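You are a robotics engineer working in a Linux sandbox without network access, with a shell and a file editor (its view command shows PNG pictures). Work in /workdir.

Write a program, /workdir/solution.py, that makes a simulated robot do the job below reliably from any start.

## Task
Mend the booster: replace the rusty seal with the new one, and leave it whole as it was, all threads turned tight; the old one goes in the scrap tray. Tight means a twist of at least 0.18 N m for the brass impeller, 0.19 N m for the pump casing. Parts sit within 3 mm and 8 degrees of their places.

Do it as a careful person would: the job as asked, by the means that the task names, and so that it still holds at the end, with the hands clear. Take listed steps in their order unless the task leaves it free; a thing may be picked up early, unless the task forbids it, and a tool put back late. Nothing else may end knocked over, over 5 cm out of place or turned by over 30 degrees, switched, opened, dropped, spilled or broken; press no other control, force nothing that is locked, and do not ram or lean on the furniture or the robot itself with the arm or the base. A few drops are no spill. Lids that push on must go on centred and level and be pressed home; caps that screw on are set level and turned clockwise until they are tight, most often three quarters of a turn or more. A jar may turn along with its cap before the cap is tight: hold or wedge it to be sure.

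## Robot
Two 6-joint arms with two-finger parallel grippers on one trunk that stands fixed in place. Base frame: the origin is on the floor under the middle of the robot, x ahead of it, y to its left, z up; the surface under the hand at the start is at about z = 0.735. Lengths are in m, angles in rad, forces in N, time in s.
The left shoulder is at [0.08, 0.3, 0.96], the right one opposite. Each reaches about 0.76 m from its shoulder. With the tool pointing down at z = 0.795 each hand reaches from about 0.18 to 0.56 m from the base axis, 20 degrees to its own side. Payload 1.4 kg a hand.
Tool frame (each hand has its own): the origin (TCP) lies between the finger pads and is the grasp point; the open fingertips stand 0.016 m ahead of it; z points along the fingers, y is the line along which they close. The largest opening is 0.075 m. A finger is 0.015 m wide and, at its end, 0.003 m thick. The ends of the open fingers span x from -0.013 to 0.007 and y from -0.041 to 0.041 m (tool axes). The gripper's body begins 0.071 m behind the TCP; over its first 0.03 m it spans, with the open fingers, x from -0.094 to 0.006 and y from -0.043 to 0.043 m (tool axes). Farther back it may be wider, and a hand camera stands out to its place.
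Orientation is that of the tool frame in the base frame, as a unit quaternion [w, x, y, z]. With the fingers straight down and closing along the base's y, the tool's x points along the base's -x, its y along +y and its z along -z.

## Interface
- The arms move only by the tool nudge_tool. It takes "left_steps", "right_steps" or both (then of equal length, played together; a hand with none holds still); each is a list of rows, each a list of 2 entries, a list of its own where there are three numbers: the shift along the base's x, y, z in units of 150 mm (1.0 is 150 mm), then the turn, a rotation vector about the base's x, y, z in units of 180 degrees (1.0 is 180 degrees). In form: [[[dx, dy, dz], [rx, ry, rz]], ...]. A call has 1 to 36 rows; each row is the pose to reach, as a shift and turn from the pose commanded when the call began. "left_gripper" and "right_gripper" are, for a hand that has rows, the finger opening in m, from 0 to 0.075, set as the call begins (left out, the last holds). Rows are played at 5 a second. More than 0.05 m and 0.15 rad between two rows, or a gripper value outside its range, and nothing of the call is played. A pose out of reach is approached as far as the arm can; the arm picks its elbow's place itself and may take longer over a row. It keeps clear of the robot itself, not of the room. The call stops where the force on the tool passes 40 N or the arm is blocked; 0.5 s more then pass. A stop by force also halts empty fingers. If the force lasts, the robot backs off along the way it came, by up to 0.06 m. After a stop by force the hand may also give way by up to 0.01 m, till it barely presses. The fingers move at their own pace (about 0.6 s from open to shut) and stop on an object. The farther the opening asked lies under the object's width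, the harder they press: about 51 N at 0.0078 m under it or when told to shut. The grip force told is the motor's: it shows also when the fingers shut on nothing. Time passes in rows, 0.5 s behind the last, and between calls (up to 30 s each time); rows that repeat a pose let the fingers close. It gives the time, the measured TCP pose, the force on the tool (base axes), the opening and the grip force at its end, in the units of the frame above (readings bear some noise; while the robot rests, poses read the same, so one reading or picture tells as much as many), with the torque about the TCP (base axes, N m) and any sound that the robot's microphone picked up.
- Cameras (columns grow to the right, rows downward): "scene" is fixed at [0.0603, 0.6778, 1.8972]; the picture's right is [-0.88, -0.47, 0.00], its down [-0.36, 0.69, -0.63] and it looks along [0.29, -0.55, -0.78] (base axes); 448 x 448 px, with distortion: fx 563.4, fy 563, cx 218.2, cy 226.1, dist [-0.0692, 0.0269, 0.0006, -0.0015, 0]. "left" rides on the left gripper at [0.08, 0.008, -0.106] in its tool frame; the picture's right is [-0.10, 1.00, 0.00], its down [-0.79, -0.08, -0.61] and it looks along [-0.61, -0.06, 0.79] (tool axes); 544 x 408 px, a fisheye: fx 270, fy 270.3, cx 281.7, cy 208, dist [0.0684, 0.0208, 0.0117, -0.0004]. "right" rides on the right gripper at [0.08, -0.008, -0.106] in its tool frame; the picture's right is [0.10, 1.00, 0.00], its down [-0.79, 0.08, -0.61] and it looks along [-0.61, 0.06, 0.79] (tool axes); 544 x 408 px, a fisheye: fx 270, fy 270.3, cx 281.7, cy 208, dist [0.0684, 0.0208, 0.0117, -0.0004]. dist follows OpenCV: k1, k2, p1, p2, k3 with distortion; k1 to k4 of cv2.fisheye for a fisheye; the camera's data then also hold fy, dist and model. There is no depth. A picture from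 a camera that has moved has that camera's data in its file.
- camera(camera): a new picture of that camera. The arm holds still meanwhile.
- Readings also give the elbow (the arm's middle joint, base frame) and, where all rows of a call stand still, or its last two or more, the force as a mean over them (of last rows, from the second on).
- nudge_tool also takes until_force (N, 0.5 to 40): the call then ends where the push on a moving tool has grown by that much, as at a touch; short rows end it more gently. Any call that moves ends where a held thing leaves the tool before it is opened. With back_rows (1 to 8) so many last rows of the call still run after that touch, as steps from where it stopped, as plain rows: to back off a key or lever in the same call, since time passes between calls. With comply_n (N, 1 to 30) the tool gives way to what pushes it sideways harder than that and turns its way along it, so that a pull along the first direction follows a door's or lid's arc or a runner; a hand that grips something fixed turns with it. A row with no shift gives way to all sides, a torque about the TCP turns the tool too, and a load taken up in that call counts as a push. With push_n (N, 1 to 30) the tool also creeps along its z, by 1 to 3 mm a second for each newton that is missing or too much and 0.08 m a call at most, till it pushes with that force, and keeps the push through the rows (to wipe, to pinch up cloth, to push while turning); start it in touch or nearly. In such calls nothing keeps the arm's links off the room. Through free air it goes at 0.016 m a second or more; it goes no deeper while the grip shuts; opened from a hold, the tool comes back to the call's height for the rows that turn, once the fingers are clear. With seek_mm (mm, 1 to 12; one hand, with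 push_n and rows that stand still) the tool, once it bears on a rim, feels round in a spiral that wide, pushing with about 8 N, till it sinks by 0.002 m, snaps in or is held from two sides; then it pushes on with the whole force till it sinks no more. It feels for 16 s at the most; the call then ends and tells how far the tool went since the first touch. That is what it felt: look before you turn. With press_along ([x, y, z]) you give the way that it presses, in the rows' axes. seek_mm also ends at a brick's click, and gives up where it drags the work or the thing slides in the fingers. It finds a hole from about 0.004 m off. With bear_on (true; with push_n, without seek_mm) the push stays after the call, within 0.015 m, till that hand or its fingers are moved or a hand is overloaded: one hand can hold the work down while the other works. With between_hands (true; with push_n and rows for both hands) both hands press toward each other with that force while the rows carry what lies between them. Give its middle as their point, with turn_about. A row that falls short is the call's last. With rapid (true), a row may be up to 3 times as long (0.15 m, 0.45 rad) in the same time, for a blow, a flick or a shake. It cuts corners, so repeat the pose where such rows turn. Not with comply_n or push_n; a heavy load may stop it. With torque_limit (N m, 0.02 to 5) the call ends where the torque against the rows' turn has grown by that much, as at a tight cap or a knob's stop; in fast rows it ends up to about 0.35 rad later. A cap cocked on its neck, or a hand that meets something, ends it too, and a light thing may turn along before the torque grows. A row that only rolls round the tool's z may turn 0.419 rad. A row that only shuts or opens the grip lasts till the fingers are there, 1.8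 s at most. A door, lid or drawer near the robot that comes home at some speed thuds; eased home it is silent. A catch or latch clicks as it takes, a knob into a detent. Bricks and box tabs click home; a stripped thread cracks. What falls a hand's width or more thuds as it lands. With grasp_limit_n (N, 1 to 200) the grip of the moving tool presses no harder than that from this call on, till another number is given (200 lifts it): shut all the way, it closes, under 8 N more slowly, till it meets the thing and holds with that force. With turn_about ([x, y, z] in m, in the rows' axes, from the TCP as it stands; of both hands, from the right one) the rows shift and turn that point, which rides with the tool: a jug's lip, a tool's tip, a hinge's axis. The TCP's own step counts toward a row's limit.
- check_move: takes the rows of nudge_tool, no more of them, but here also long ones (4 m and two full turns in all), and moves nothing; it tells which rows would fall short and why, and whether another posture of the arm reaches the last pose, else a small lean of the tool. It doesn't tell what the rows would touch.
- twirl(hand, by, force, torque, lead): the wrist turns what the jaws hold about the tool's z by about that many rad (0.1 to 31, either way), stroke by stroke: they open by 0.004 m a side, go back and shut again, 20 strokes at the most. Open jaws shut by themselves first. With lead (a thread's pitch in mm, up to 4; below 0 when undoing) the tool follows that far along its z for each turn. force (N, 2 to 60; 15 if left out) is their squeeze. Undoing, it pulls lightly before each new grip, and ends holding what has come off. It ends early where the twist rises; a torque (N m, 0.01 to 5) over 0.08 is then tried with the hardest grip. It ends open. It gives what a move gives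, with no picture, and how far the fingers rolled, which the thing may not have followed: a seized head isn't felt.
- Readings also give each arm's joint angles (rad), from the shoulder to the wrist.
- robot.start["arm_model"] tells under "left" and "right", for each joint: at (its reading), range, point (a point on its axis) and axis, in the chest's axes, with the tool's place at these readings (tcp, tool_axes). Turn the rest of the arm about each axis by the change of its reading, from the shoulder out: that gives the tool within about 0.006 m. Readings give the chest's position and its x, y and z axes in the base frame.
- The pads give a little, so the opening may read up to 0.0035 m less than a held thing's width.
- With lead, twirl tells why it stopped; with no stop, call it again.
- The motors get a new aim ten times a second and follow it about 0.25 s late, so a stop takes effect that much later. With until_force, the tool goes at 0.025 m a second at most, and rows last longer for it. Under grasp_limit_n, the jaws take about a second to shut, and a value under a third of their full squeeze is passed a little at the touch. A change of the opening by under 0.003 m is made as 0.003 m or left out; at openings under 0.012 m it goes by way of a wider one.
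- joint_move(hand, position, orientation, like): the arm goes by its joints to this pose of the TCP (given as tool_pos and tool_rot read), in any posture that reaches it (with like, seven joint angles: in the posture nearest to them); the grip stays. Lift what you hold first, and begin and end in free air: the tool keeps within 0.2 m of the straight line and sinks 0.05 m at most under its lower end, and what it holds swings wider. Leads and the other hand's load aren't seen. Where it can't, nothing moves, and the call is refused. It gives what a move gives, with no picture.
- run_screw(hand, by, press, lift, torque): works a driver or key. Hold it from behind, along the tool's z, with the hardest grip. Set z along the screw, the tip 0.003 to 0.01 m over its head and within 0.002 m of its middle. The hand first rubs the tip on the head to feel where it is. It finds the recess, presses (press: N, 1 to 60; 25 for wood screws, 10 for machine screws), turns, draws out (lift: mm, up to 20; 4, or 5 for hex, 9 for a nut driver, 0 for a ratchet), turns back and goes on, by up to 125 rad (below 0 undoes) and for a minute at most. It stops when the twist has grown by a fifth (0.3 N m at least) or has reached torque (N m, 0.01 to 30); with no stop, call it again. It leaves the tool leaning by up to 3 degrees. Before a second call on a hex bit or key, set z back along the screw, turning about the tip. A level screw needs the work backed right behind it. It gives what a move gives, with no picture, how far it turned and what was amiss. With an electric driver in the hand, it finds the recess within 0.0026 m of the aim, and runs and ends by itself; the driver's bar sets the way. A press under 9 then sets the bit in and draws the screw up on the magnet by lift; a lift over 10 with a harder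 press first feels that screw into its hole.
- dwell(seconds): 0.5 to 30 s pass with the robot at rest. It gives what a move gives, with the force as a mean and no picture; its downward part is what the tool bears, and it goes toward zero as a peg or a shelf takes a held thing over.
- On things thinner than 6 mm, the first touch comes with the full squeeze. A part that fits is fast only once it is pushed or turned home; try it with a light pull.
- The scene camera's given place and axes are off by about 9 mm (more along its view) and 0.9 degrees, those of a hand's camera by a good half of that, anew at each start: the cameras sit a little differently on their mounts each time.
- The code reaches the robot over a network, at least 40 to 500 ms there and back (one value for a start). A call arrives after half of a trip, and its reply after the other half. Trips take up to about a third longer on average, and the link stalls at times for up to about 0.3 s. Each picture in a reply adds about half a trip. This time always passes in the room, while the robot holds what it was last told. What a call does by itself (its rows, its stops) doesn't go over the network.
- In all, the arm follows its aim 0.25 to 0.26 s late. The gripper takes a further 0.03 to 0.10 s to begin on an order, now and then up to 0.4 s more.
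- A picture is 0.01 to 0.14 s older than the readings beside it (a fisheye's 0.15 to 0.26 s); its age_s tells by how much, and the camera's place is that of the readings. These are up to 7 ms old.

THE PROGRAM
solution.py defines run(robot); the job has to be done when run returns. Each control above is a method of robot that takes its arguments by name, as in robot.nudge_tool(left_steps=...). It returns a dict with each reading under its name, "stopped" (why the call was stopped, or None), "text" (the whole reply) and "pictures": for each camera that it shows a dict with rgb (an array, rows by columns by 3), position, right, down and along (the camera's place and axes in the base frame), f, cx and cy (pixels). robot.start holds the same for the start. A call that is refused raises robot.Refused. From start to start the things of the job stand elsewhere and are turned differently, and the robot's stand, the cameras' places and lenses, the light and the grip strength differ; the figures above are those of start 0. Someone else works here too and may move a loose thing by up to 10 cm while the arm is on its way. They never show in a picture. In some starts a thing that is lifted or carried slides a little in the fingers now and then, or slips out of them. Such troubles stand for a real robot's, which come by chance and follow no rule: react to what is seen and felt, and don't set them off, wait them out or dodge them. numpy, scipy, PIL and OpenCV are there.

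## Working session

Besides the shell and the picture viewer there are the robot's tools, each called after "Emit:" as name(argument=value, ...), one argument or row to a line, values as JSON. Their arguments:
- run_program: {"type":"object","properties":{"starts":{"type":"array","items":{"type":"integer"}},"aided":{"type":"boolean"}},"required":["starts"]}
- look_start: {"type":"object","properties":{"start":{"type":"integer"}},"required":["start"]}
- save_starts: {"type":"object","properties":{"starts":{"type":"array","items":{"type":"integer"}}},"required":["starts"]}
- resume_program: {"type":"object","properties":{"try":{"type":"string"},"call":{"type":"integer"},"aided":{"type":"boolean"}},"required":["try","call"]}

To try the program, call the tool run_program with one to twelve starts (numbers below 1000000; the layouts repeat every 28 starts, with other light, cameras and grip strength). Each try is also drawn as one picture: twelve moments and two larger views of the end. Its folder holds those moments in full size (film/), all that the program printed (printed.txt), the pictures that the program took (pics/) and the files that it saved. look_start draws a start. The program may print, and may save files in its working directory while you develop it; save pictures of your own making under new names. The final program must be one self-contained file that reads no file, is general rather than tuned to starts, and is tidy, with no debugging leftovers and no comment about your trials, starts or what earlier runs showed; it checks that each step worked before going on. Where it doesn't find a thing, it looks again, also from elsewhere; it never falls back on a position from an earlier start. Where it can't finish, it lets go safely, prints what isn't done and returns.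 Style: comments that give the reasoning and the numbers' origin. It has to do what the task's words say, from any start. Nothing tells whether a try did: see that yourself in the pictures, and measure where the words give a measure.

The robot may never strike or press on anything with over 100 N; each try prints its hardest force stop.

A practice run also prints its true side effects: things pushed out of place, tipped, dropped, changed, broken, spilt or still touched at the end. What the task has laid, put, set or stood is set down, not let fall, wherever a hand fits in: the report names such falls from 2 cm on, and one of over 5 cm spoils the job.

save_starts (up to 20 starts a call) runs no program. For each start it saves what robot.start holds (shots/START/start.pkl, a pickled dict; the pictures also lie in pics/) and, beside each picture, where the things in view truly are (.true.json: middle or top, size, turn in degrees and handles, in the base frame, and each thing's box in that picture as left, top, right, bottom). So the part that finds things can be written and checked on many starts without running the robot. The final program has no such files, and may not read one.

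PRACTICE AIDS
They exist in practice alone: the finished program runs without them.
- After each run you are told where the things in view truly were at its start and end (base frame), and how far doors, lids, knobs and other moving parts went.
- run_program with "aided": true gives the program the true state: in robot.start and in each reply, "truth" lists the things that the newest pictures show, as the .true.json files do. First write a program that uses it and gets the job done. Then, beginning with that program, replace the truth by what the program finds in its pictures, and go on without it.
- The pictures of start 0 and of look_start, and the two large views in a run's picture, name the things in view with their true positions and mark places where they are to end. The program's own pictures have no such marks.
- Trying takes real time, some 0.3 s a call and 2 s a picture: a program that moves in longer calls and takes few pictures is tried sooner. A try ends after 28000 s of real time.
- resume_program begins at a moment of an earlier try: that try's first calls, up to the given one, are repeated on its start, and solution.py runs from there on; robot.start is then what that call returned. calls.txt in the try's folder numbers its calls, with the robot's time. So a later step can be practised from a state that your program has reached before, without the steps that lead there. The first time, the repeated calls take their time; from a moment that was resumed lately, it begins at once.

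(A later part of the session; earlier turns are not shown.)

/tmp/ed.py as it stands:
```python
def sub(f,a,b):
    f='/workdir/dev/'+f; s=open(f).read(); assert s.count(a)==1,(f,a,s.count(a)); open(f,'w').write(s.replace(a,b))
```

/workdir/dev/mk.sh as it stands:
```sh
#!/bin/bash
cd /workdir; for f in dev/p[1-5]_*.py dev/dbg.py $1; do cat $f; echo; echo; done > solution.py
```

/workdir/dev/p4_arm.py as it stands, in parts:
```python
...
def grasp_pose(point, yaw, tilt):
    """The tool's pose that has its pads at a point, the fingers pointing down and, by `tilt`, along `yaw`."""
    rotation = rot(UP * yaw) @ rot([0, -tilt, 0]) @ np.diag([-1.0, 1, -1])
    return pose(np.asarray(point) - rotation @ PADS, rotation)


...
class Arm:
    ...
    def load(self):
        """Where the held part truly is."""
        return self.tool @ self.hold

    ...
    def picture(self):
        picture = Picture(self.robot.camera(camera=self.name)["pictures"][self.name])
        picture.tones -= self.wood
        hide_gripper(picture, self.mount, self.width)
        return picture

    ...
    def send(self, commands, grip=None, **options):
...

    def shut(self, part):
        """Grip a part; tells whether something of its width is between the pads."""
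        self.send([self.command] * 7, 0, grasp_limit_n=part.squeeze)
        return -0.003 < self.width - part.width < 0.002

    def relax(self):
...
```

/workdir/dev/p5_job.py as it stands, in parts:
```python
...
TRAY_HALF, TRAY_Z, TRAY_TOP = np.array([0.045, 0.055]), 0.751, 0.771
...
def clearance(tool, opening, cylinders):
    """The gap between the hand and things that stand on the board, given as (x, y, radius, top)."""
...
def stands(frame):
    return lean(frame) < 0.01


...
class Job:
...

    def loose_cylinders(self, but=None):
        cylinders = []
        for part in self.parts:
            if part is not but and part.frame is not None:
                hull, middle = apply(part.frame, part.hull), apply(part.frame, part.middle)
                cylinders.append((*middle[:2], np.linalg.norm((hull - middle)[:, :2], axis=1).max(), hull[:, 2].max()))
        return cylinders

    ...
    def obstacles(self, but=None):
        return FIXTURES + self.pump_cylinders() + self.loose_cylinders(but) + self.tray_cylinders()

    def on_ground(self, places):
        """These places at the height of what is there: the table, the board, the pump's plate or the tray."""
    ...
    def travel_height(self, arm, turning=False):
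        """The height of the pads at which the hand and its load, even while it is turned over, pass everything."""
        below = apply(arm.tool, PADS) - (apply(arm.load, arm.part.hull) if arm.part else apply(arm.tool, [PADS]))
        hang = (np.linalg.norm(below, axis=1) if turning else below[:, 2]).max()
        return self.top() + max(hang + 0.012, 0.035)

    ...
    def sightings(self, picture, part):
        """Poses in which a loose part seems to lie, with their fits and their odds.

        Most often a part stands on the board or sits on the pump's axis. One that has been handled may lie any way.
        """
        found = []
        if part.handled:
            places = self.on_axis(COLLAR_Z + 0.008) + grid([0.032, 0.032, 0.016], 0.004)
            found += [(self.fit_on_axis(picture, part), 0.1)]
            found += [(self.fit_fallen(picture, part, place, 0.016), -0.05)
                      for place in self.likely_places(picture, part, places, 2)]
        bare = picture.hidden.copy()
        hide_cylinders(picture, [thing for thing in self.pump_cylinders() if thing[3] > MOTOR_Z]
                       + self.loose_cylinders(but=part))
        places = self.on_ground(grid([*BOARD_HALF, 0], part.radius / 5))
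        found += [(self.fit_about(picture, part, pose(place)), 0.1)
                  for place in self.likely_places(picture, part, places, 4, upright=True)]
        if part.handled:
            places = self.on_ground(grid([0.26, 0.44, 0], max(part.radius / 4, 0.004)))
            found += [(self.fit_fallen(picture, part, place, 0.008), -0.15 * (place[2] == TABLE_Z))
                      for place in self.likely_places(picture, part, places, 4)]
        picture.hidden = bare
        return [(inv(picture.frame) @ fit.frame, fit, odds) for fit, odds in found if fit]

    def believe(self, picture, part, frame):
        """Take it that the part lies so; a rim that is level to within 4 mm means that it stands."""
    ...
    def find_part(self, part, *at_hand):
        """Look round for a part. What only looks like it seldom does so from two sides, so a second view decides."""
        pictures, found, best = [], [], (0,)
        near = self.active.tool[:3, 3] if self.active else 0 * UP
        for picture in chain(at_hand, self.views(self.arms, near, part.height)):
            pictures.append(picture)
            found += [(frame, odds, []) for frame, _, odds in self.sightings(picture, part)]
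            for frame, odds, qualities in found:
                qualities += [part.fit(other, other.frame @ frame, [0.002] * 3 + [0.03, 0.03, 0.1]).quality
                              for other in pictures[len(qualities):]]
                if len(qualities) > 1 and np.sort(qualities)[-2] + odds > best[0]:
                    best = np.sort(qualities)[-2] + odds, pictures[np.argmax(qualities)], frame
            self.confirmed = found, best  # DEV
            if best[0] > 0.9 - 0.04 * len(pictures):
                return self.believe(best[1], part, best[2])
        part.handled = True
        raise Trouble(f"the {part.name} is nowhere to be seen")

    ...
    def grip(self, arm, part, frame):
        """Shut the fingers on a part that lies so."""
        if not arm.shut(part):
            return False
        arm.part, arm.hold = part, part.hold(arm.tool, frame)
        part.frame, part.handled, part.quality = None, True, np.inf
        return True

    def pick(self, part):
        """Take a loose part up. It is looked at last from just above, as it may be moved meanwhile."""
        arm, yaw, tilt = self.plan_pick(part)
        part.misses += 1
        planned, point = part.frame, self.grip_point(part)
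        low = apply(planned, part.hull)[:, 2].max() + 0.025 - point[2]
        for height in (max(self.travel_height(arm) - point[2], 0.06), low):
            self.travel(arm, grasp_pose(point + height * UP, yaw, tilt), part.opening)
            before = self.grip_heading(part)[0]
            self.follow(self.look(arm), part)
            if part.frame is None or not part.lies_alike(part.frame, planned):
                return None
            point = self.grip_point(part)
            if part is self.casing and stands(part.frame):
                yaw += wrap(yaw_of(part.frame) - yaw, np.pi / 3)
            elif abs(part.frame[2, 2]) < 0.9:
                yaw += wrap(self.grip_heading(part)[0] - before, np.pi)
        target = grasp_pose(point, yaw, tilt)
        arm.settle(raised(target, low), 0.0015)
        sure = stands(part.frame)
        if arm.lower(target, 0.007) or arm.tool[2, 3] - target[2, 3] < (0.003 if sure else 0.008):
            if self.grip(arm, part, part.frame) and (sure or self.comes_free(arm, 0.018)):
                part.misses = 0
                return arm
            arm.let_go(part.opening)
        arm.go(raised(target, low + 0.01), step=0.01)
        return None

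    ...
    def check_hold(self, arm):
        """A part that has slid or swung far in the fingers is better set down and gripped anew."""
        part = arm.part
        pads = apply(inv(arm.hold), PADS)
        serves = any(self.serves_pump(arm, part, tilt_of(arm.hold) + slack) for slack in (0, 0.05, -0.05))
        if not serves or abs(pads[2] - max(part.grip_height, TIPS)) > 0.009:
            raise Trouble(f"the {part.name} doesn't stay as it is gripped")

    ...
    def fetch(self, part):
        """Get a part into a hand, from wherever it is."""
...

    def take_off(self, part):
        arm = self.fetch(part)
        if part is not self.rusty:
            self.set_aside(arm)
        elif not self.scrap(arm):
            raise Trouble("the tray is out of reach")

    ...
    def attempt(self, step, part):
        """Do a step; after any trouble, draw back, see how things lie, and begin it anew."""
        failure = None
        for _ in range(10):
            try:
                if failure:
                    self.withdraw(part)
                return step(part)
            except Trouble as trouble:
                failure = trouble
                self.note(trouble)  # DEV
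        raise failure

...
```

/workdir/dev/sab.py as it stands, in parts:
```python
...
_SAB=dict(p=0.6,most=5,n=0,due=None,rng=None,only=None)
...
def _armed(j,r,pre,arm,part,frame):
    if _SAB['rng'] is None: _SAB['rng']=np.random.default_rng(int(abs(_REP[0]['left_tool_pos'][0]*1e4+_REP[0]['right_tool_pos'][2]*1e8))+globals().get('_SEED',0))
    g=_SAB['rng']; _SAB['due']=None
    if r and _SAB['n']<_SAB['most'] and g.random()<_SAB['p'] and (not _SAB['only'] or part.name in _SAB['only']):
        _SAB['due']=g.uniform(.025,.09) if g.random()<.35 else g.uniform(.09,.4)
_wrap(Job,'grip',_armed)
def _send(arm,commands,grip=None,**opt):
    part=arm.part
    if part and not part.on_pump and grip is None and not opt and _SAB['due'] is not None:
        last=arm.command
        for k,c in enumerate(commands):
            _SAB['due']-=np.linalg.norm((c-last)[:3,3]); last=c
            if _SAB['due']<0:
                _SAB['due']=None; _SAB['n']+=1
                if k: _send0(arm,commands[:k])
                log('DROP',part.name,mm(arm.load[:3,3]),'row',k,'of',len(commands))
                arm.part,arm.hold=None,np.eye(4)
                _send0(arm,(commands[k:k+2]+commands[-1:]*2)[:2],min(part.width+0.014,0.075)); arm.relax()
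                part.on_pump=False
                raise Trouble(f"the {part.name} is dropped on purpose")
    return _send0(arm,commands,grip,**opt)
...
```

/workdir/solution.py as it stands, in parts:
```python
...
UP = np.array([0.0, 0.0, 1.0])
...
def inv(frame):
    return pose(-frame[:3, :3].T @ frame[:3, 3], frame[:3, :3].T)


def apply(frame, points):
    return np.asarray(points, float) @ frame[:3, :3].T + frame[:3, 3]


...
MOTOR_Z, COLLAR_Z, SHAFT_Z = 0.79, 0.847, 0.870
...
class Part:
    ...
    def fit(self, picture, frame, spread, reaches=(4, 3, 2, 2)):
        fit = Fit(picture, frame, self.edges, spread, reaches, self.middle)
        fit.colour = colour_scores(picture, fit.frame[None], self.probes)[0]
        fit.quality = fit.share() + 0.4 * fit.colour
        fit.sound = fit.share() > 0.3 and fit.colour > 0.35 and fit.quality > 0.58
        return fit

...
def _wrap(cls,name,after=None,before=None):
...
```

Emit:
run_program(
  starts=[0,1,2,3,4,5],
  aided=true,
)

```text
start 0: the program ran to its end; ended at 1457 s after 720 calls; force stops 0; side effects: none; picture: runs/031_start0/film.png
truly, at the start (base frame, m): new seal middle [0.398, 0.193, 0.757], turned 146.0 degrees; pump casing middle [0.432, 0.0, 0.876], turned -90.0 degrees; scrap tray top [0.502, -0.255, 0.751], turned -90.0 degrees; scrap tray middle [0.502, -0.255, 0.759], turned -90.0 degrees; booster pump body middle [0.439, 0.0, 0.808], turned -90.0 degrees; seal repair kit board middle [0.432, 0.0, 0.757], turned -90.0 degrees; seal repair leaflet middle [0.744, -0.038, 0.868], turned -91.0 degrees
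truly, at the end (base frame, m): new seal middle [0.433, 0.0, 0.849], turned 97.0 degrees; white diffuser middle [0.433, 0.001, 0.863], turned -90.0 degrees; brass impeller middle [0.433, 0.0, 0.866], turned -72.0 degrees; pump casing middle [0.433, 0.0, 0.876], turned -51.0 degrees; rusty seal middle [0.506, -0.257, 0.761], turned -53.0 degrees; scrap tray top [0.502, -0.255, 0.751], turned -90.0 degrees; scrap tray middle [0.502, -0.255, 0.759], turned -90.0 degrees; booster pump body middle [0.44, 0.0, 0.808], turned -90.0 degrees; seal repair kit board middle [0.432, 0.0, 0.757], turned -90.0 degrees
 720 1457.1 TRUTH casing [1.0 0.0 876.0] t0 y-51.0 | diffuser [1.0 1.0 863.0] t0 y-90.0 | impeller [1.0 0.0 866.0] t0 y-72.0 | rusty seal [74.0 -257.0 761.0] t0 y-53.0 | new seal [1.0 0.0 849.0] t0 y97.0
234 DROP rusty seal [6.1 -23.4 892.6] row 1 of 13
244 FOUND rusty seal [6.0 -21.0 855.6] lean [15.1] [118.8] err [1.0 -1.0 0.6] ttilt 16 tyaw -93.0 1.06 views 2
258 DROP rusty seal [2.6 -22.9 888.7] row 0 of 15
268 FOUND rusty seal [-13.4 -18.2 857.4] lean [46.1] [-160.3] err [0.6 -1.2 2.4] ttilt 49 tyaw -63.0 0.93 views 2
314 DROP new seal [-36.4 194.0 801.4] row 4 of 11
340 DROP new seal [-41.4 195.6 845.8] row 7 of 11
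363 DROP new seal [-45.5 196.3 786.6] row 3 of 11
calls 720 pics 105 t 1457.1 cpu 130

start 1: the program ran to its end; ended at 1493 s after 774 calls; force stops 0; side effects: none; picture: runs/031_start1/film.png
truly, at the start (base frame, m): new seal middle [0.38, 0.07, 0.757], turned -12.0 degrees; pump casing middle [0.432, -0.05, 0.876], turned -90.0 degrees; scrap tray top [0.502, -0.305, 0.751], turned -90.0 degrees; scrap tray middle [0.502, -0.305, 0.759], turned -90.0 degrees; booster pump body middle [0.439, -0.05, 0.808], turned -90.0 degrees; seal repair kit board middle [0.432, -0.05, 0.757], turned -90.0 degrees; seal repair leaflet middle [0.784, -0.137, 0.868], turned -74.0 degrees
truly, at the end (base frame, m): new seal middle [0.432, -0.05, 0.849], turned -23.0 degrees; white diffuser middle [0.432, -0.05, 0.863], turned -108.0 degrees; brass impeller middle [0.432, -0.05, 0.866], turned 168.0 degrees; pump casing middle [0.432, -0.05, 0.876], turned -56.0 degrees; rusty seal middle [0.505, -0.305, 0.761], turned -121.0 degrees; scrap tray top [0.502, -0.305, 0.751], turned -90.0 degrees; scrap tray middle [0.502, -0.305, 0.759], turned -90.0 degrees; booster pump body middle [0.439, -0.05, 0.808], turned -90.0 degrees; seal repair kit board middle [0.432, -0.05, 0.757], turned -90.0 degrees
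 774 1492.8 TRUTH casing [0.0 0.0 876.0] t0 y-56.0 | diffuser [0.0 0.0 863.0] t0 y-108.0 | impeller [0.0 0.0 866.0] t0 y168.0 | rusty seal [73.0 -255.0 761.0] t0 y-121.0 | new seal [0.0 0.0 849.0] t0 y-23.0
75 DROP casing [-47.6 -137.0 900.1] row 6 of 20
97 DROP casing [-60.2 -142.3 826.0] row 6 of 12
151 DROP diffuser [-88.1 -159.2 893.5] row 8 of 15
271 DROP impeller [0.2 -2.8 893.7] row 0 of 14
282 FOUND impeller [-6.5 -12.3 866.0] lean [54.2] [-132.3] err [2.5 -0.3 0.0] ttilt 54 tyaw -48.0 1.12 views 2
358 DROP new seal [-55.8 123.2 801.6] row 4 of 11
calls 774 pics 112 t 1492.8 cpu 85

start 2: the program ran to its end; ended at 4648 s after 1269 calls; force stops 2, the hardest at 41 N; side effects: none; picture: runs/031_start2/film.png
truly, at the start (base frame, m): new seal middle [0.281, 0.214, 0.757], turned 151.0 degrees; brass impeller middle [0.382, 0.05, 0.866], turned -90.0 degrees; pump casing middle [0.382, 0.05, 0.876], turned -90.0 degrees; scrap tray top [0.452, -0.205, 0.751], turned -90.0 degrees; scrap tray middle [0.452, -0.205, 0.759], turned -90.0 degrees; booster pump body middle [0.389, 0.05, 0.808], turned -90.0 degrees; seal repair kit board middle [0.382, 0.05, 0.757], turned -90.0 degrees; seal repair leaflet middle [0.743, 0.107, 0.868], turned -86.0 degrees
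truly, at the end (base frame, m): white diffuser middle [0.384, 0.268, 0.771], turned -60.0 degrees; brass impeller middle [0.463, 0.19, 0.754], turned -34.0 degrees; pump casing middle [0.481, 0.352, 0.783], turned -19.0 degrees; rusty seal middle [0.459, -0.205, 0.761], turned -128.0 degrees; scrap tray top [0.452, -0.205, 0.751], turned -90.0 degrees; booster pump body middle [0.39, 0.05, 0.808], turned -90.0 degrees; seal repair kit board middle [0.383, 0.05, 0.757], turned -90.0 degrees; scrap tray middle [0.452, -0.205, 0.759], turned -90.0 degrees; seal repair leaflet middle [0.743, 0.107, 0.868], turned -86.0 degrees
Not done: the new seal can't be gripped
1269 4647.4 TRUTH casing [98.0 302.0 783.0] t0 y-19.0 | diffuser [1.0 218.0 771.0] t0 y-60.0 | impeller [80.0 140.0 754.0] t0 y-34.0 | rusty seal [76.0 -255.0 761.0] t0 y-128.0 | new seal [-214.0 112.0 59.0] t90 y166.0
113 DROP diffuser [0.7 219.4 872.9] row 10 of 15
146 DROP diffuser [3.9 219.1 746.6] row 0 of 2
264 DROP impeller [77.2 138.6 901.5] row 7 of 14
330 DROP rusty seal [36.5 -138.8 889.7] row 6 of 13
385 DROP new seal [-39.6 65.2 890.6] row 5 of 10
406 FOUND new seal [-51.8 44.1 775.5] lean [86.1] [-0.3] err [161.2 -67.9 716.5] ttilt 90 tyaw 166.0 0.66 views 6
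487 FOUND new seal [-51.6 38.9 775.0] lean [86.6] [-0.1] err [161.4 -73.1 716.0] ttilt 90 tyaw 166.0 0.66 views 6
489 TROUBLE the new seal can't be gripped
559 FOUND new seal [29.0 -63.3 778.1] lean [51.8] [0.3] err [242.0 -175.3 719.1] ttilt 90 tyaw 166.0 0.73 views 7
571 FOUND new seal [39.8 -59.7 759.0] lean [69.5] [89.7] err [252.8 -171.7 700.0] ttilt 90 tyaw 166.0 0.76 views 4
576 TROUBLE the new seal can't be gripped
595 FOUND new seal [-51.6 37.1 761.0] lean [84.7] [-0.8] err [161.4 -74.9 702.0] ttilt 90 tyaw 166.0 0.66 views 6
616 FOUND new seal [41.7 -40.2 761.9] lean [52.5] [0.3] err [254.7 -152.2 702.9] ttilt 90 tyaw 166.0 0.68 views 6
616 TROUBLE no hand gets at the new seal
635 FOUND new seal [5.9 40.8 871.1] lean [61.4] [-140.0] err [218.9 -71.2 812.1] ttilt 90 tyaw 166.0 0.65 views 7
655 FOUND new seal [-28.6 3.6 847.4] lean [44.3] [37.0] err [184.4 -108.4 788.4] ttilt 90 tyaw 166.0 0.64 views 7
calls 1269 pics 359 t 4647.4 cpu 2172

start 3: the program ran to its end; ended at 2147 s after 1118 calls; force stops 0; side effects: none; picture: runs/031_start3/film.png
truly, at the start (base frame, m): new seal middle [0.416, 0.284, 0.757], turned -114.0 degrees; pump casing middle [0.432, 0.05, 0.876], turned -90.0 degrees; scrap tray middle [0.502, -0.205, 0.759], turned -90.0 degrees; booster pump body middle [0.439, 0.05, 0.808], turned -90.0 degrees; seal repair kit board middle [0.432, 0.05, 0.757], turned -90.0 degrees
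truly, at the end (base frame, m): pump casing middle [0.433, 0.05, 0.876], turned -64.0 degrees; rusty seal middle [0.505, -0.198, 0.761], turned -122.0 degrees; scrap tray top [0.502, -0.205, 0.751], turned -90.0 degrees; scrap tray middle [0.502, -0.205, 0.759], turned -90.0 degrees; booster pump body middle [0.44, 0.05, 0.808], turned -90.0 degrees; seal repair kit board middle [0.432, 0.05, 0.757], turned -90.0 degrees
1118 2146.4 TRUTH casing [1.0 0.0 876.0] t0 y-64.0 | diffuser [1.0 0.0 863.0] t0 y-21.0 | impeller [0.0 0.0 866.0] t0 y-75.0 | rusty seal [73.0 -248.0 761.0] t0 y-122.0 | new seal [1.0 0.0 849.0] t0 y-140.0
73 DROP casing [9.8 67.6 897.0] row 3 of 20
87 FOUND casing [45.9 276.7 786.1] lean [87.4] [-109.6] err [-0.1 -0.3 -0.9] ttilt 90 tyaw -18.0 1.08 views 4
185 TROUBLE the casing can't be gripped
289 TROUBLE the casing can't be gripped
339 FOUND casing [66.2 298.5 785.2] lean [88.3] [-111.8] err [0.2 0.5 -0.8] ttilt 90 tyaw 159.0 1.07 views 2
361 TROUBLE the casing can't be gripped
461 TROUBLE the casing can't be gripped
541 DROP diffuser [21.0 65.5 890.1] row 3 of 14
551 FOUND diffuser [19.4 198.8 775.6] lean [89.7] [-82.0] err [1.4 0.8 -2.4] ttilt 90 tyaw 8.0 1.00 views 2
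705 DROP rusty seal [75.9 -252.8 826.1] row 3 of 6
757 DROP new seal [-22.3 239.9 888.2] row 0 of 12
782 DROP new seal [-27.3 240.8 862.3] row 8 of 11
calls 1118 pics 163 t 2146.4 cpu 152

start 4: the program ran to its end; ended at 1924 s after 860 calls; force stops 0; side effects: bp seal worn was dropped, not set down; picture: runs/031_start4/film.png
truly, at the start (base frame, m): new seal middle [0.303, 0.211, 0.757], turned -132.0 degrees; pump casing middle [0.432, 0.0, 0.876], turned -90.0 degrees; scrap tray top [0.502, -0.255, 0.751], turned -90.0 degrees; scrap tray middle [0.502, -0.255, 0.759], turned -90.0 degrees; booster pump body middle [0.439, 0.0, 0.808], turned -90.0 degrees; seal repair kit board middle [0.432, 0.0, 0.757], turned -90.0 degrees; seal repair leaflet middle [0.778, -0.093, 0.868], turned -74.0 degrees
truly, at the end (base frame, m): new seal middle [0.432, 0.0, 0.849], turned -82.0 degrees; white diffuser middle [0.431, -0.001, 0.863], turned -91.0 degrees; brass impeller middle [0.432, 0.0, 0.866], turned -38.0 degrees; pump casing middle [0.432, 0.0, 0.876], turned -51.0 degrees; rusty seal middle [0.507, -0.255, 0.761], turned -101.0 degrees; scrap tray top [0.502, -0.255, 0.751], turned -90.0 degrees; scrap tray middle [0.502, -0.255, 0.759], turned -90.0 degrees; booster pump body middle [0.439, 0.0, 0.808], turned -90.0 degrees; seal repair kit board middle [0.432, 0.0, 0.757], turned -90.0 degrees
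 860 1924.2 TRUTH casing [0.0 0.0 876.0] t0 y-51.0 | diffuser [-1.0 -1.0 863.0] t0 y-91.0 | impeller [0.0 0.0 866.0] t0 y-38.0 | rusty seal [75.0 -255.0 761.0] t0 y-101.0 | new seal [0.0 0.0 849.0] t0 y-82.0
81 DROP casing [-93.9 -275.9 902.3] row 12 of 20
230 DROP impeller [-88.2 -87.7 897.9] row 8 of 15
263 TROUBLE the impeller slips out of the fingers
333 DROP rusty seal [76.8 -253.7 892.0] row 0 of 6
356 DROP rusty seal [74.0 -249.3 790.2] row 2 of 7
379 DROP rusty seal [72.2 -251.6 834.4] row 4 of 7
463 BLOCKED at 0.858 [2.2 -1.7 858.6]
527 BLOCKED at 0.87 [1.4 0.5 869.3]
736 TROUBLE the casing doesn't take its thread
calls 860 pics 131 t 1924.2 cpu 76

start 5: the program ran to its end; ended at 1390 s after 698 calls; force stops 0; side effects: none; picture: runs/031_start5/film.png
truly, at the start (base frame, m): new seal middle [0.334, 0.097, 0.757], turned 59.0 degrees; brass impeller middle [0.432, -0.1, 0.866], turned -90.0 degrees; pump casing middle [0.432, -0.1, 0.876], turned -90.0 degrees; scrap tray top [0.502, -0.355, 0.751], turned -90.0 degrees; scrap tray middle [0.502, -0.355, 0.759], turned -90.0 degrees; booster pump body middle [0.439, -0.1, 0.808], turned -90.0 degrees; seal repair kit board middle [0.432, -0.1, 0.757], turned -90.0 degrees
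truly, at the end (base frame, m): new seal middle [0.432, -0.1, 0.849], turned 45.0 degrees; white diffuser middle [0.433, -0.1, 0.863], turned -90.0 degrees; brass impeller middle [0.432, -0.1, 0.866], turned -78.0 degrees; pump casing middle [0.432, -0.1, 0.876], turned -63.0 degrees; rusty seal middle [0.506, -0.353, 0.761], turned -89.0 degrees; scrap tray top [0.502, -0.355, 0.751], turned -90.0 degrees; scrap tray middle [0.502, -0.355, 0.759], turned -90.0 degrees; booster pump body middle [0.439, -0.1, 0.808], turned -90.0 degrees; seal repair kit board middle [0.432, -0.1, 0.757], turned -90.0 degrees
 698 1390.0 TRUTH casing [0.0 0.0 876.0] t0 y-63.0 | diffuser [1.0 0.0 863.0] t0 y-90.0 | impeller [0.0 0.0 866.0] t0 y-78.0 | rusty seal [74.0 -253.0 761.0] t0 y-89.0 | new seal [0.0 0.0 849.0] t0 y45.0
79 DROP casing [-94.7 -275.2 902.3] row 12 of 20
246 DROP rusty seal [-1.1 -1.5 868.8] row 15 of 21
257 FOUND rusty seal ON PUMP 1.06 views 2
273 DROP rusty seal [5.5 -21.9 892.3] row 1 of 13
283 FOUND rusty seal [6.7 -18.5 852.0] lean [15.3] [128.0] err [1.7 0.5 -2.0] ttilt 15 tyaw -96.0 1.03 views 2
297 DROP rusty seal [31.8 -105.3 893.3] row 4 of 13
319 DROP rusty seal [45.4 -127.7 815.1] row 5 of 11
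calls 698 pics 104 t 1390.0 cpu 73
```

```bash
cd /workdir; awk '$1>=372 && $1<=412' runs/031_start4/log.txt | grep -v sight | cut -c1-230; echo; awk '$1>=700 && $1<=745' runs/031_start3/log.txt | grep -v sight| cut -c1-230
```

```text
 372  885.2       settle 2 [0.2 -0.2 0.8] [0.1 0.1 0.1]
 377  892.3       lower True to 775.5 lag [3.5] [1.5 0.4 24.0] [-1.2 -0.5 15.5] [0.1 -0.6 9.2] [0.6 0.1 2.3] [0.9 0.3 0.3]
 378  895.4         grip True w 0.0248 pads-place [-0.6 0.0 16.5]
 379  897.1       DROP rusty seal [72.2 -251.6 834.4] row 4 of 7
 381  900.1 TROUBLE the rusty seal is dropped on purpose
 381  900.1 TRUTH casing [-95.0 -297.0 783.0] t0 y-89.0 | diffuser [-58.0 -178.0 771.0] t0 y-105.0 | impeller [-99.0 -100.0 754.0] t0 y-67.0 | rusty seal [70.0 -250.0 761.0] t0 y-109.0 | new seal [-129.0 211.0 757.0] t0 y-132.0
 381  900.1 == withdraw rusty seal
 385  905.3   look r [70.4 -253.9 930.6] y6 sh 0.91/190 sur [-1.4 0.2 0.3] [-0.0 0.1 0.1] pump [0.3 0.0] [0.1]
 385  905.3   == take_off rusty seal
 385  905.3     == find_part rusty seal
 387  908.3         look r [1.3 -298.5 958.9] y0 sh 0.87/296 sur [0.7 1.0 0.3] [-0.0 -0.1 -0.3] pump [0.3 0.0] [0.1]
 389  916.2         look r [-70.1 -202.0 960.0] y18 sh 0.87/425 sur [-0.8 -1.8 0.4] [-0.3 0.1 -0.1] pump [0.3 0.0] [0.1]
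 389  916.2       FOUND rusty seal [70.4 -250.9 761.9] lean [0.0] [0.0] err [0.4 -0.9 0.9] ttilt 0 tyaw -109.0 1.01 views 2
 389  916.2     == pick rusty seal
 389  916.2       plan_pick right [-0.0 22.0]
 391  924.1       look r [69.7 -247.8 907.0] y1 sh 0.99/156 sur [0.0 1.3 -0.3] [0.3 -0.1 0.4] pump [0.3 0.0] [0.1]
 391  924.1       loose rusty seal [70.1 -250.8 762.4] lean [0.0] [0.0] err [0.1 -0.8 1.4] ttilt 0 tyaw -109.0 sh 0.70 c 0.62
 393  927.1       look r [72.2 -249.8 799.7] y0 sh 0.97/93 sur [1.3 -0.4 -0.7] [-0.0 0.0 -0.0] pump [0.3 0.0] [0.1]
 393  927.1       loose rusty seal [69.9 -250.9 762.0] lean [0.0] [0.0] err [-0.1 -0.9 1.0] ttilt 0 tyaw -109.0 sh 0.67 c 0.87
 395  934.7       settle 2 [0.2 1.1 -0.6] [0.3 -0.3 -0.1]
 400  942.0       lower True to 775.8 lag [1.8] [1.5 -0.4 23.3] [0.2 -0.3 14.9] [0.3 -0.0 9.5] [-0.7 -0.2 1.6] [-0.7 0.2 -1.4]
 401  945.0         grip True w 0.0248 pads-place [-0.4 0.6 16.2]
 403  947.4     look r [70.9 -254.5 894.8] y6 sh 0.98/165 sur [-1.3 -0.2 -0.1] [0.1 -0.1 0.0] pump [0.3 0.0] [0.1] | LOAD [71.3 -254.5 878.7] [-1.6 0.4] sh 0.61 c 0.88 hold [3.6 0.1 22.1] err [-1.0 -1.4 0.7] ttilt 1 tyaw -102.0
 403  947.4     tray True [ 0.0721 -0.2563  0.747 ] [0.502, -0.255, 0.759]
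 403  947.4     == put_down right   
 405  950.8       look r [74.3 -255.9 799.2] y6 sh 0.98/109 sur [1.3 -0.3 -0.0] [-0.1 -0.0 -0.1] pump [0.3 0.0] [0.1] | LOAD [74.4 -255.8 783.0] [-0.7 0.2] sh 0.68 c 0.73 hold [3.5 0.1 22.3] err [0.3 -1.7 1.0] ttilt 2 tyaw -101.0

 701 1289.9       look r [-1.3 -0.8 895.6] y42 sh 0.82/298 sur [-0.9 0.9 -0.4] [-0.0 -0.0 0.2] pump [0.0 0.0] [-0.0] | LOAD [-1.9 -1.4 879.9] [-0.6 -0.5] sh 0.64 c 0.75 hold [5.7 0.0 20.7] err [-1.0 -1.5 0.9] ttilt 1 tyaw -91.0
 704 1294.9     look r [78.1 -254.5 906.5] y11 sh 0.91/197 sur [0.9 1.6 2.0] [0.7 -0.3 0.3] pump [0.0 0.0] [-0.0] | LOAD [77.3 -254.5 890.8] [-0.7 -0.8] sh 0.68 c 0.79 hold [5.6 0.1 20.8] err [-0.8 -1.6 0.8] ttilt 1 tyaw -122.0
 704 1294.9     tray True [ 0.0748 -0.2503  0.747 ] [0.502, -0.205, 0.759]
 704 1294.9     == put_down right   
 705 1296.8         DROP rusty seal [75.9 -252.8 826.1] row 3 of 6
 707 1299.0 TROUBLE the rusty seal is dropped on purpose
 707 1299.0 TRUTH casing [50.0 298.0 783.0] t0 y-18.0 | diffuser [-107.0 314.0 771.0] t0 y25.0 | impeller [44.0 159.0 754.0] t0 y-31.0 | rusty seal [77.0 -253.0 761.0] t0 y-123.0 | new seal [-21.0 239.0 757.0] t0 y-106.0
 707 1299.0 == withdraw rusty seal
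 711 1305.8   look r [75.7 -252.8 931.3] y11 sh 0.89/205 sur [-0.0 -0.8 -0.3] [0.0 -0.1 -0.2] pump [0.0 0.0] [-0.0]
 711 1305.8   == take_off rusty seal
 711 1305.8     == find_part rusty seal
 713 1308.0         look r [0.8 -296.4 961.6] y7 sh 0.87/366 sur [1.1 1.7 1.0] [-0.2 0.0 0.0] pump [0.0 0.0] [-0.0]
 715 1314.8         look r [-70.2 -201.7 959.1] y25 sh 0.87/379 sur [-0.4 -1.3 0.0] [-0.3 0.0 -0.3] pump [0.0 0.0] [-0.0]
 715 1314.8       FOUND rusty seal [76.0 -253.4 762.2] lean [0.0] [0.0] err [-1.0 -0.4 1.2] ttilt 0 tyaw -123.0 1.16 views 2
 715 1314.8     == pick rusty seal
 715 1314.8       plan_pick right [11.2 27.0]
 717 1321.9       look r [76.0 -251.3 908.5] y12 sh 0.90/199 sur [-0.6 0.8 -0.7] [0.5 0.2 0.5] pump [0.0 0.0] [-0.0]
 717 1321.9       loose rusty seal [76.1 -254.0 762.7] lean [0.0] [0.0] err [-0.9 -1.0 1.7] ttilt 0 tyaw -123.0 sh 0.73 c 0.58
 719 1324.1       look r [78.2 -251.3 801.0] y12 sh 0.99/133 sur [1.2 0.6 -0.3] [0.0 -0.0 -0.1] pump [0.0 0.0] [-0.0]
 719 1324.1       loose rusty seal [76.3 -254.0 761.5] lean [0.0] [0.0] err [-0.7 -1.0 0.5] ttilt 0 tyaw -123.0 sh 0.67 c 0.83
 721 1330.9       settle 2 [-0.4 0.9 0.1] [0.1 0.1 -0.1]
 726 1336.6       lower True to 774.8 lag [1.6] [2.1 0.0 24.4] [-1.2 -0.5 15.7] [-0.2 0.0 9.3] [0.8 0.7 1.9] [-0.3 0.0 -1.1]
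 727 1339.3         grip True w 0.0246 pads-place [0.2 0.0 17.2]
 729 1341.5     look r [72.7 -252.6 894.7] y12 sh 0.91/188 sur [-0.5 -2.0 -0.4] [-0.1 -0.0 -0.3] pump [0.0 0.0] [-0.0] | LOAD [72.7 -252.6 877.5] [-1.2 -0.1] sh 0.70 c 0.90 hold [5.6 0.1 22.4] err [-1.5 -1.6 0.5] ttilt 1 tyaw -123
 729 1341.5     tray True [ 0.0694 -0.2512  0.747 ] [0.502, -0.205, 0.759]
 729 1341.5     == put_down right   
 731 1344.1       look r [70.6 -252.1 801.0] y12 sh 0.99/142 sur [0.9 0.2 0.3] [0.0 -0.0 -0.0] pump [0.0 0.0] [-0.0] | LOAD [70.5 -252.1 783.8] [-0.7 0.2] sh 0.70 c 0.76 hold [5.4 0.1 22.5] err [-0.6 -1.1 0.8] ttilt 2 tyaw -122.0
 740 1354.5       lower False to 749.0 lag [8.3] [-1.3 -0.2 28.0] [-1.5 -0.3 23.0] [-0.3 0.1 17.4] [2.5 1.1 13.6] [1.1 0.7 9.8] [-1.0 -0.0 3.1] [0.6 0.7 2.5] [1.9 0.9 2.6] [3.5 0.9 2.4]
 743 1358.8   == put_on new seal
 743 1358.8     == pick new seal
 743 1358.8       plan_pick left [-0.0 36.0]
```

```bash
cd /workdir; awk '$1>=87 && $1<=140' runs/031_start3/log.txt | grep -v sight | cut -c1-200; grep -n "grip \|plan_pick" runs/031_start3/log.txt | awk '$2<520' | cut -c1-110 | tail -50; grep -n -B6 -A3 "STOP" runs/031_start2/log.txt | grep -v "torque grew" | cut -c1-220 | tail -40
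```

```text
  87  206.2         look l [1.0 297.5 990.8] y7 sh 0.85/305 sur [1.3 -1.9 -3.9] [-0.5 -0.5 -0.2] pump [0.0 0.0] [-0.0]
  87  206.2       FOUND casing [45.9 276.7 786.1] lean [87.4] [-109.6] err [-0.1 -0.3 -0.9] ttilt 90 tyaw -18.0 1.08 views 4
  87  206.2     == pick casing
  87  206.2       plan_pick left [59.1 43.0]
  89  214.2       look l [35.6 245.4 925.1] y59 sh 0.97/86 sur [-0.3 -1.0 0.1] [0.4 0.2 0.1] pump [0.0 0.0] [-0.0]
  89  214.2       loose casing [47.1 277.5 786.1] lean [89.7] [-108.6] err [1.1 0.5 -0.9] ttilt 90 tyaw -18.0 sh 0.85 c 0.82
  91  216.1       look l [39.3 245.9 854.0] y60 sh 0.66/84 sur [0.6 -0.4 -0.4] [-0.1 0.1 -0.0] pump [0.0 0.0] [-0.0]
  91  216.1       loose casing [47.3 278.8 786.2] lean [89.6] [-108.6] err [1.3 1.8 -0.8] ttilt 90 tyaw -18.0 sh 0.73 c 0.54
  93  222.7       settle 2 [0.4 0.3 1.0] [0.1 0.1 -0.2]
 103  233.9       lower True to 790.1 lag [2.7] [-0.2 0.1 53.2] [0.9 1.0 45.7] [-0.5 -0.3 38.3] [-0.8 -0.5 31.3] [0.3 -0.5 24.8] [0.6 0.0 17.9] [-0.4 -0.1 10.7] [1.2 0.3 4.6] [0.3 -0.9 -0.3]
 104  236.2         grip False w 0.0454 pads-place [-20.5 -65.0 -0.3]
 106  240.2     == pick casing
 106  240.2       plan_pick left [71.4 43.0]
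 108  241.8       look l [36.8 249.8 922.5] y71 sh 0.90/85 sur [0.2 0.7 0.6] [0.0 -0.0 0.2] pump [0.0 0.0] [-0.0]
 108  241.8       loose casing [60.7 277.0 786.4] lean [89.6] [-120.3] err [0.7 1.0 -0.6] ttilt 90 tyaw 150.0 sh 0.81 c 0.95
 108  241.8     == pick casing
 108  241.8       plan_pick left [59.7 27.0]
 110  244.1       look l [43.9 246.8 922.1] y60 sh 0.97/98 sur [-0.4 -1.9 0.3] [-0.1 -0.1 -0.2] pump [0.0 0.0] [-0.0]
 110  244.1       loose casing [60.7 276.5 786.4] lean [89.8] [-120.2] err [0.7 0.5 -0.6] ttilt 90 tyaw 150.0 sh 0.77 c 0.92
 112  246.0       look l [47.6 249.1 855.5] y60 sh 0.74/88 sur [0.3 0.5 -0.5] [0.2 -0.0 0.0] pump [0.0 0.0] [-0.0]
 112  246.0       loose casing [61.0 277.2 786.1] lean [89.6] [-120.2] err [1.0 1.2 -0.9] ttilt 90 tyaw 150.0 sh 0.73 c 0.84
 114  252.6       settle 2 [-0.9 0.5 -0.9] [0.1 0.2 0.2]
 124  263.9       lower True to 791.7 lag [3.1] [-0.2 0.1 56.0] [-1.4 -0.2 47.6] [1.4 -0.1 42.0] [0.7 0.1 34.5] [-0.4 -0.1 27.1] [-0.3 -0.1 19.9] [-0.1 -0.1 13.0] [0.3 0.2 6.6] [-0.3 0.3 0.3]
 125  266.4         grip False w 0.0448 pads-place [-34.1 -58.3 0.4]
 127  270.5     == pick casing
 127  270.5       plan_pick left [59.8 43.0]
 129  272.1       look l [45.6 250.9 918.4] y60 sh 0.85/85 sur [-0.2 1.3 -0.4] [-0.1 0.2 0.1] pump [0.0 0.0] [-0.0]
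 129  272.1       loose casing [62.6 279.3 785.6] lean [89.6] [-120.4] err [0.6 0.3 -0.4] ttilt 90 tyaw 150.0 sh 0.78 c 0.92
 131  273.9       look l [48.0 250.8 854.0] y60 sh 0.65/80 sur [0.5 0.5 -0.2] [0.1 -0.0 -0.1] pump [0.0 0.0] [-0.0]
 131  273.9       loose casing [63.4 280.1 785.5] lean [89.3] [-120.6] err [1.4 1.1 -0.5] ttilt 90 tyaw 150.0 sh 0.71 c 0.69
 134  283.7       settle 3 [-1.5 -0.2 -1.4] [0.2 0.3 -0.1]
37:  59  137.9       grip True w 0.0396 pads-place [-0.7 1.0 69.2]
42:  68  160.5       grip True w 0.0396 pads-place [-0.5 0.8 67.8]
66:  87  206.2       plan_pick left [59.1 43.0]
73: 104  236.2         grip False w 0.0454 pads-place [-20.5 -65.0 -0.3]
75: 106  240.2       plan_pick left [71.4 43.0]
79: 108  241.8       plan_pick left [59.7 27.0]
86: 125  266.4         grip False w 0.0448 pads-place [-34.1 -58.3 0.4]
88: 127  270.5       plan_pick left [59.8 43.0]
95: 145  297.4         grip False w 0.0448 pads-place [-35.2 -58.0 -0.2]
97: 147  301.4       plan_pick left [59.4 43.0]
104: 164  325.3         grip False w 0.0448 pads-place [-35.7 -58.1 -0.4]
106: 166  329.3       plan_pick left [58.9 35.0]
113: 183  353.0         grip False w 0.0448 pads-place [-35.5 -57.6 -0.5]
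120: 189  362.9       plan_pick left [69.6 35.0]
126: 204  380.5         grip False w 0.0456 pads-place [-36.5 -58.0 -0.9]
128: 206  384.5       plan_pick left [58.3 27.0]
135: 223  408.3         grip False w 0.0452 pads-place [-31.9 -60.0 0.4]
137: 225  412.3       plan_pick left [61.9 27.0]
144: 243  439.5         grip False w 0.0446 pads-place [-30.7 -60.4 -0.3]
146: 245  443.7       plan_pick left [-105.8 -10.0]
150: 248  452.9       plan_pick left [52.3 27.0]
157: 266  483.4         grip False w 0.0448 pads-place [-31.9 -59.5 -1.0]
159: 268  487.5       plan_pick left [-116.8 -30.0]
166: 287  522.0         grip False w 0.0446 pads-place [-41.4 -53.5 1.0]
173: 293  531.8       plan_pick left [40.9 27.0]
177: 295  539.2       plan_pick left [51.3 43.0]
184: 312  563.5         grip False w 0.0452 pads-place [-42.0 -52.3 -0.1]
186: 314  567.7       plan_pick left [62.5 27.0]
192: 330  586.3         grip False w 0.0452 pads-place [-41.2 -53.7 -0.6]
194: 332  590.6       plan_pick left [51.6 35.0]
204: 339  604.6       plan_pick left [-123.1 -39.0]
211: 356  637.6         grip False w 0.0452 pads-place [-24.8 -63.8 0.3]
213: 358  641.6       plan_pick left [57.7 27.0]
222: 365  655.9       plan_pick left [65.4 43.0]
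228: 380  673.8         grip False w 0.0462 pads-place [-40.6 -54.7 -0.7]
230: 382  678.1       plan_pick left [42.7 35.0]
237: 399  702.4         grip False w 0.0458 pads-place [-38.0 -57.8 0.2]
239: 401  706.4       plan_pick left [67.8 43.0]
246: 418  730.6         grip False w 0.046 pads-place [-43.6 -54.1 -0.6]
248: 420  734.8       plan_pick left [40.9 43.0]
252: 422  736.6       plan_pick left [43.3 43.0]
259: 439  760.6         grip False w 0.0464 pads-place [-39.1 -57.5 0.1]
261: 441  764.6       plan_pick left [-114.3 -30.0]
268: 459  795.7         grip False w 0.0446 pads-place [-42.5 -53.4 1.1]
275: 465  805.5       plan_pick left [41.3 43.0]
279: 467  812.8       plan_pick left [55.9 43.0]
286: 484  837.0         grip False w 0.0452 pads-place [-39.2 -55.5 -0.6]
288: 486  841.1       plan_pick left [44.5 27.0]
292: 488  842.8       plan_pick left [-113.4 -30.0]
299: 506  873.6         grip True w 0.0398 pads-place [-38.1 -56.2 1.8]
528- 715 2030.5     == pick new seal
529- 715 2030.5       plan_pick right [167.8 -20.0]
530- 717 2032.2       look r [-46.4 -5.7 906.3] y168 sh 0.94/300 sur [-0.4 0.4 -0.2] [0.0 -0.1 0.2] pump [0.0 0.0] [-0.0]
531- 717 2032.2       loose new seal [-46.1 0.5 776.3] lean [80.3] [179.7] err [166.9 -111.5 717.3] ttilt 90 tyaw 166.0 sh 0.41 c 0.67
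532- 719 2034.3       look r [-44.9 9.6 844.7] y168 sh 0.94/184 sur [0.5 0.9 2.0] [-0.2 -0.3 -0.1] pump [0.0 0.0] [-0.0]
533- 719 2034.3       loose new seal [-45.6 3.8 776.1] lean [78.8] [179.7] err [167.4 -108.2 717.1] ttilt 90 tyaw 166.0 sh 0.37 c 0.67
534: 720 2036.0           STOP stopped in row 3 (right hand): the force on the tool passed its limit at 40 N (the readings are from after the
535- 722 2042.3       settle 3 [0.0 -2.6 -1.9] [-0.4 -0.2 -0.3]
536- 729 2050.4       lower True to 783.2 lag [11.9] [-0.7 2.1 35.7] [-1.2 2.0 29.0] [-1.3 1.5 21.6] [-1.1 1.4 17.5] [-1.1 1.6 10.1] [-0.1 2.2 3.5] [0.3 2.4 0.5]
537- 730 2054.2         grip False w 0.0 pads-place [-14.5 2.3 -5.5]
--
766- 971 3158.5     == pick new seal
767- 971 3158.5       plan_pick right [169.0 -39.0]
768- 974 3179.2       look r [-51.3 -16.1 905.4] y169 sh 0.80/336 sur [0.3 -0.0 -5.5] [-0.3 0.0 -0.2] pump [1.7 0.1] [-0.2]
769- 974 3179.2       loose new seal [-49.0 -19.4 778.4] lean [89.5] [0.4] err [164.0 -131.4 719.4] ttilt 90 tyaw 166.0 sh 0.35 c 0.67
770- 976 3181.3       look r [-52.1 -16.1 843.8] y170 sh 0.82/267 sur [-0.5 0.7 1.3] [0.1 -0.1 0.5] pump [1.7 0.1] [-0.2]
771- 976 3181.3       loose new seal [-50.0 -22.3 777.6] lean [87.2] [0.5] err [163.0 -134.3 718.6] ttilt 90 tyaw 166.0 sh 0.40 c 0.67
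772: 979 3189.4           STOP stopped in row 3 (right hand): the force on the tool passed its limit at 41 N (the readings are from after the
773- 979 3189.4       settle 3 [-0.1 -4.4 -31.0] [1.7 6.0 0.4]
774- 981 3191.7       lower False to 784.8 lag [10.9] [-0.5 4.6 67.9] [-0.5 4.4 66.4]
775- 982 3192.9     == pick new seal
```

```bash
cd /workdir; python - <<'E'
exec(open('/tmp/ed.py').read())
sub('p4_arm.py','''    def shut(self, part):
        """Grip a part; tells whether something of its width is between the pads."""
        self.send([self.command] * 7, 0, grasp_limit_n=part.squeeze)
        return -0.003 < self.width - part.width < 0.002
''','''    def shut(self, part, slack):
        """Grip a part; tells whether something of its width, or up to `slack` wider, is between the pads."""
        self.send([self.command] * 7, 0, grasp_limit_n=part.squeeze)
        return -0.003 < self.width - part.width < slack
''')
sub('p5_job.py','''        """Shut the fingers on a part that lies so."""
        if not arm.shut(part):''','''        """Shut the fingers on a part that lies so; a toppled one may be caught askew, or by its corners."""
        if not arm.shut(part, 0.002 if stands(frame) else 0.008):''')
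sub('p5_job.py','''        if not serves or abs(pads[2]''','''        if not serves or arm.width > part.width + 0.003 or abs(pads[2]''')
sub('p5_job.py','''        low = apply(planned, part.hull)[:, 2].max() + 0.025 - point[2]
        for height in (max(self.travel_height(arm) - point[2], 0.06), low):
''','''        high, low = self.travel_height(arm) - point[2], apply(planned, part.hull)[:, 2].max() + 0.025 - point[2]
        things = self.obstacles(but=part)
        while low < high and clearance(grasp_pose(point + low * UP, yaw, tilt), part.opening, things) < 0.008:
            low += 0.01
        for height in (max(high, 0.06), low):
''')
sub('p5_job.py','''        picture.hidden = bare
        return [(inv(picture.frame) @ fit.frame, fit, odds) for fit, odds in found if fit]
''','''        picture.hidden = bare
        found = [(inv(picture.frame) @ fit.frame, fit, odds) for fit, odds in found if fit]
        return [entry for entry in found if not self.within_pump(apply(entry[0], part.middle))]
''')
sub('p5_job.py','''    def loose_cylinders(self''','''    def within_pump(self, point):
        return point[2] < COLLAR_Z - 0.003 and np.linalg.norm(point[:2] - self.pump[:2, 3]) < 0.049

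    def loose_cylinders(self''')
sub('p5_job.py','''    def take_off(self, part):
        arm = self.fetch(part)''','''    def take_off(self, part):
        if part is self.rusty and part.frame is None and not part.on_pump:
            self.find_part(part)
            if part.frame is not None and self.on_ground(apply(part.frame, part.middle))[2] == TRAY_Z:
                return
        arm = self.fetch(part)''')
sub('p5_job.py','if best[0] > 0.9 - 0.04 * len(pictures):','if best[0] > max(0.96 - 0.04 * len(pictures), 0.78):')
sub('p5_job.py','''        for _ in range(10):
            try:
                if failure:''','''        for _ in range(8):
            try:
                if failure:''')
s=open('dev/sab.py').read()
s=s.replace("_wrap(Job,'grip',_armed)","""_wrap(Job,'grip',_armed)
_EDGE=globals().get('_EDGE',False); _DONE={}
def _armed_edge(j,r,pre,arm,part,frame):
    _armed(j,r,pre,arm,part,frame); _SAB['due']=None; _SAB['edge']=None
    key=(part.name,part.on_pump)
    if r and _DONE.get(key,0)<1 and (not _SAB['only'] or part.name in _SAB['only']): _SAB['edge']=(key,_SAB['rng'].uniform(.008,.05+.4*part.radius),j)
if _EDGE: _wrap(Job,'grip',_armed_edge)
def _due(arm,c,last):
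    if not _EDGE:
        if _SAB['due'] is None: return False
        _SAB['due']-=np.linalg.norm((c-last)[:3,3]); return _SAB['due']<0
    if not _SAB.get('edge'): return False
    key,r,j=_SAB['edge']; d=np.linalg.norm((arm.load[:3,3]+(c-arm.read)[:3,3]-j.pump[:3,3])[:2])
    if (d>r if key[1] else d<r+0.03 and np.linalg.norm((c-last)[:2,3])>0.01): _DONE[key]=1; _SAB['edge']=None; return True
""").replace(" and _SAB['due'] is not None:",":").replace("""            _SAB['due']-=np.linalg.norm((c-last)[:3,3]); last=c
            if _SAB['due']<0:""","""            due=_due(arm,c,last); last=c
            if due:""")
open('dev/sab.py','w').write(s)
E
(echo "_EDGE=True"; cat dev/sab.py) > /tmp/s.py; dev/mk.sh /tmp/s.py; python -c "import ast;ast.parse(open('solution.py').read())"
```

```text
(no output)
```

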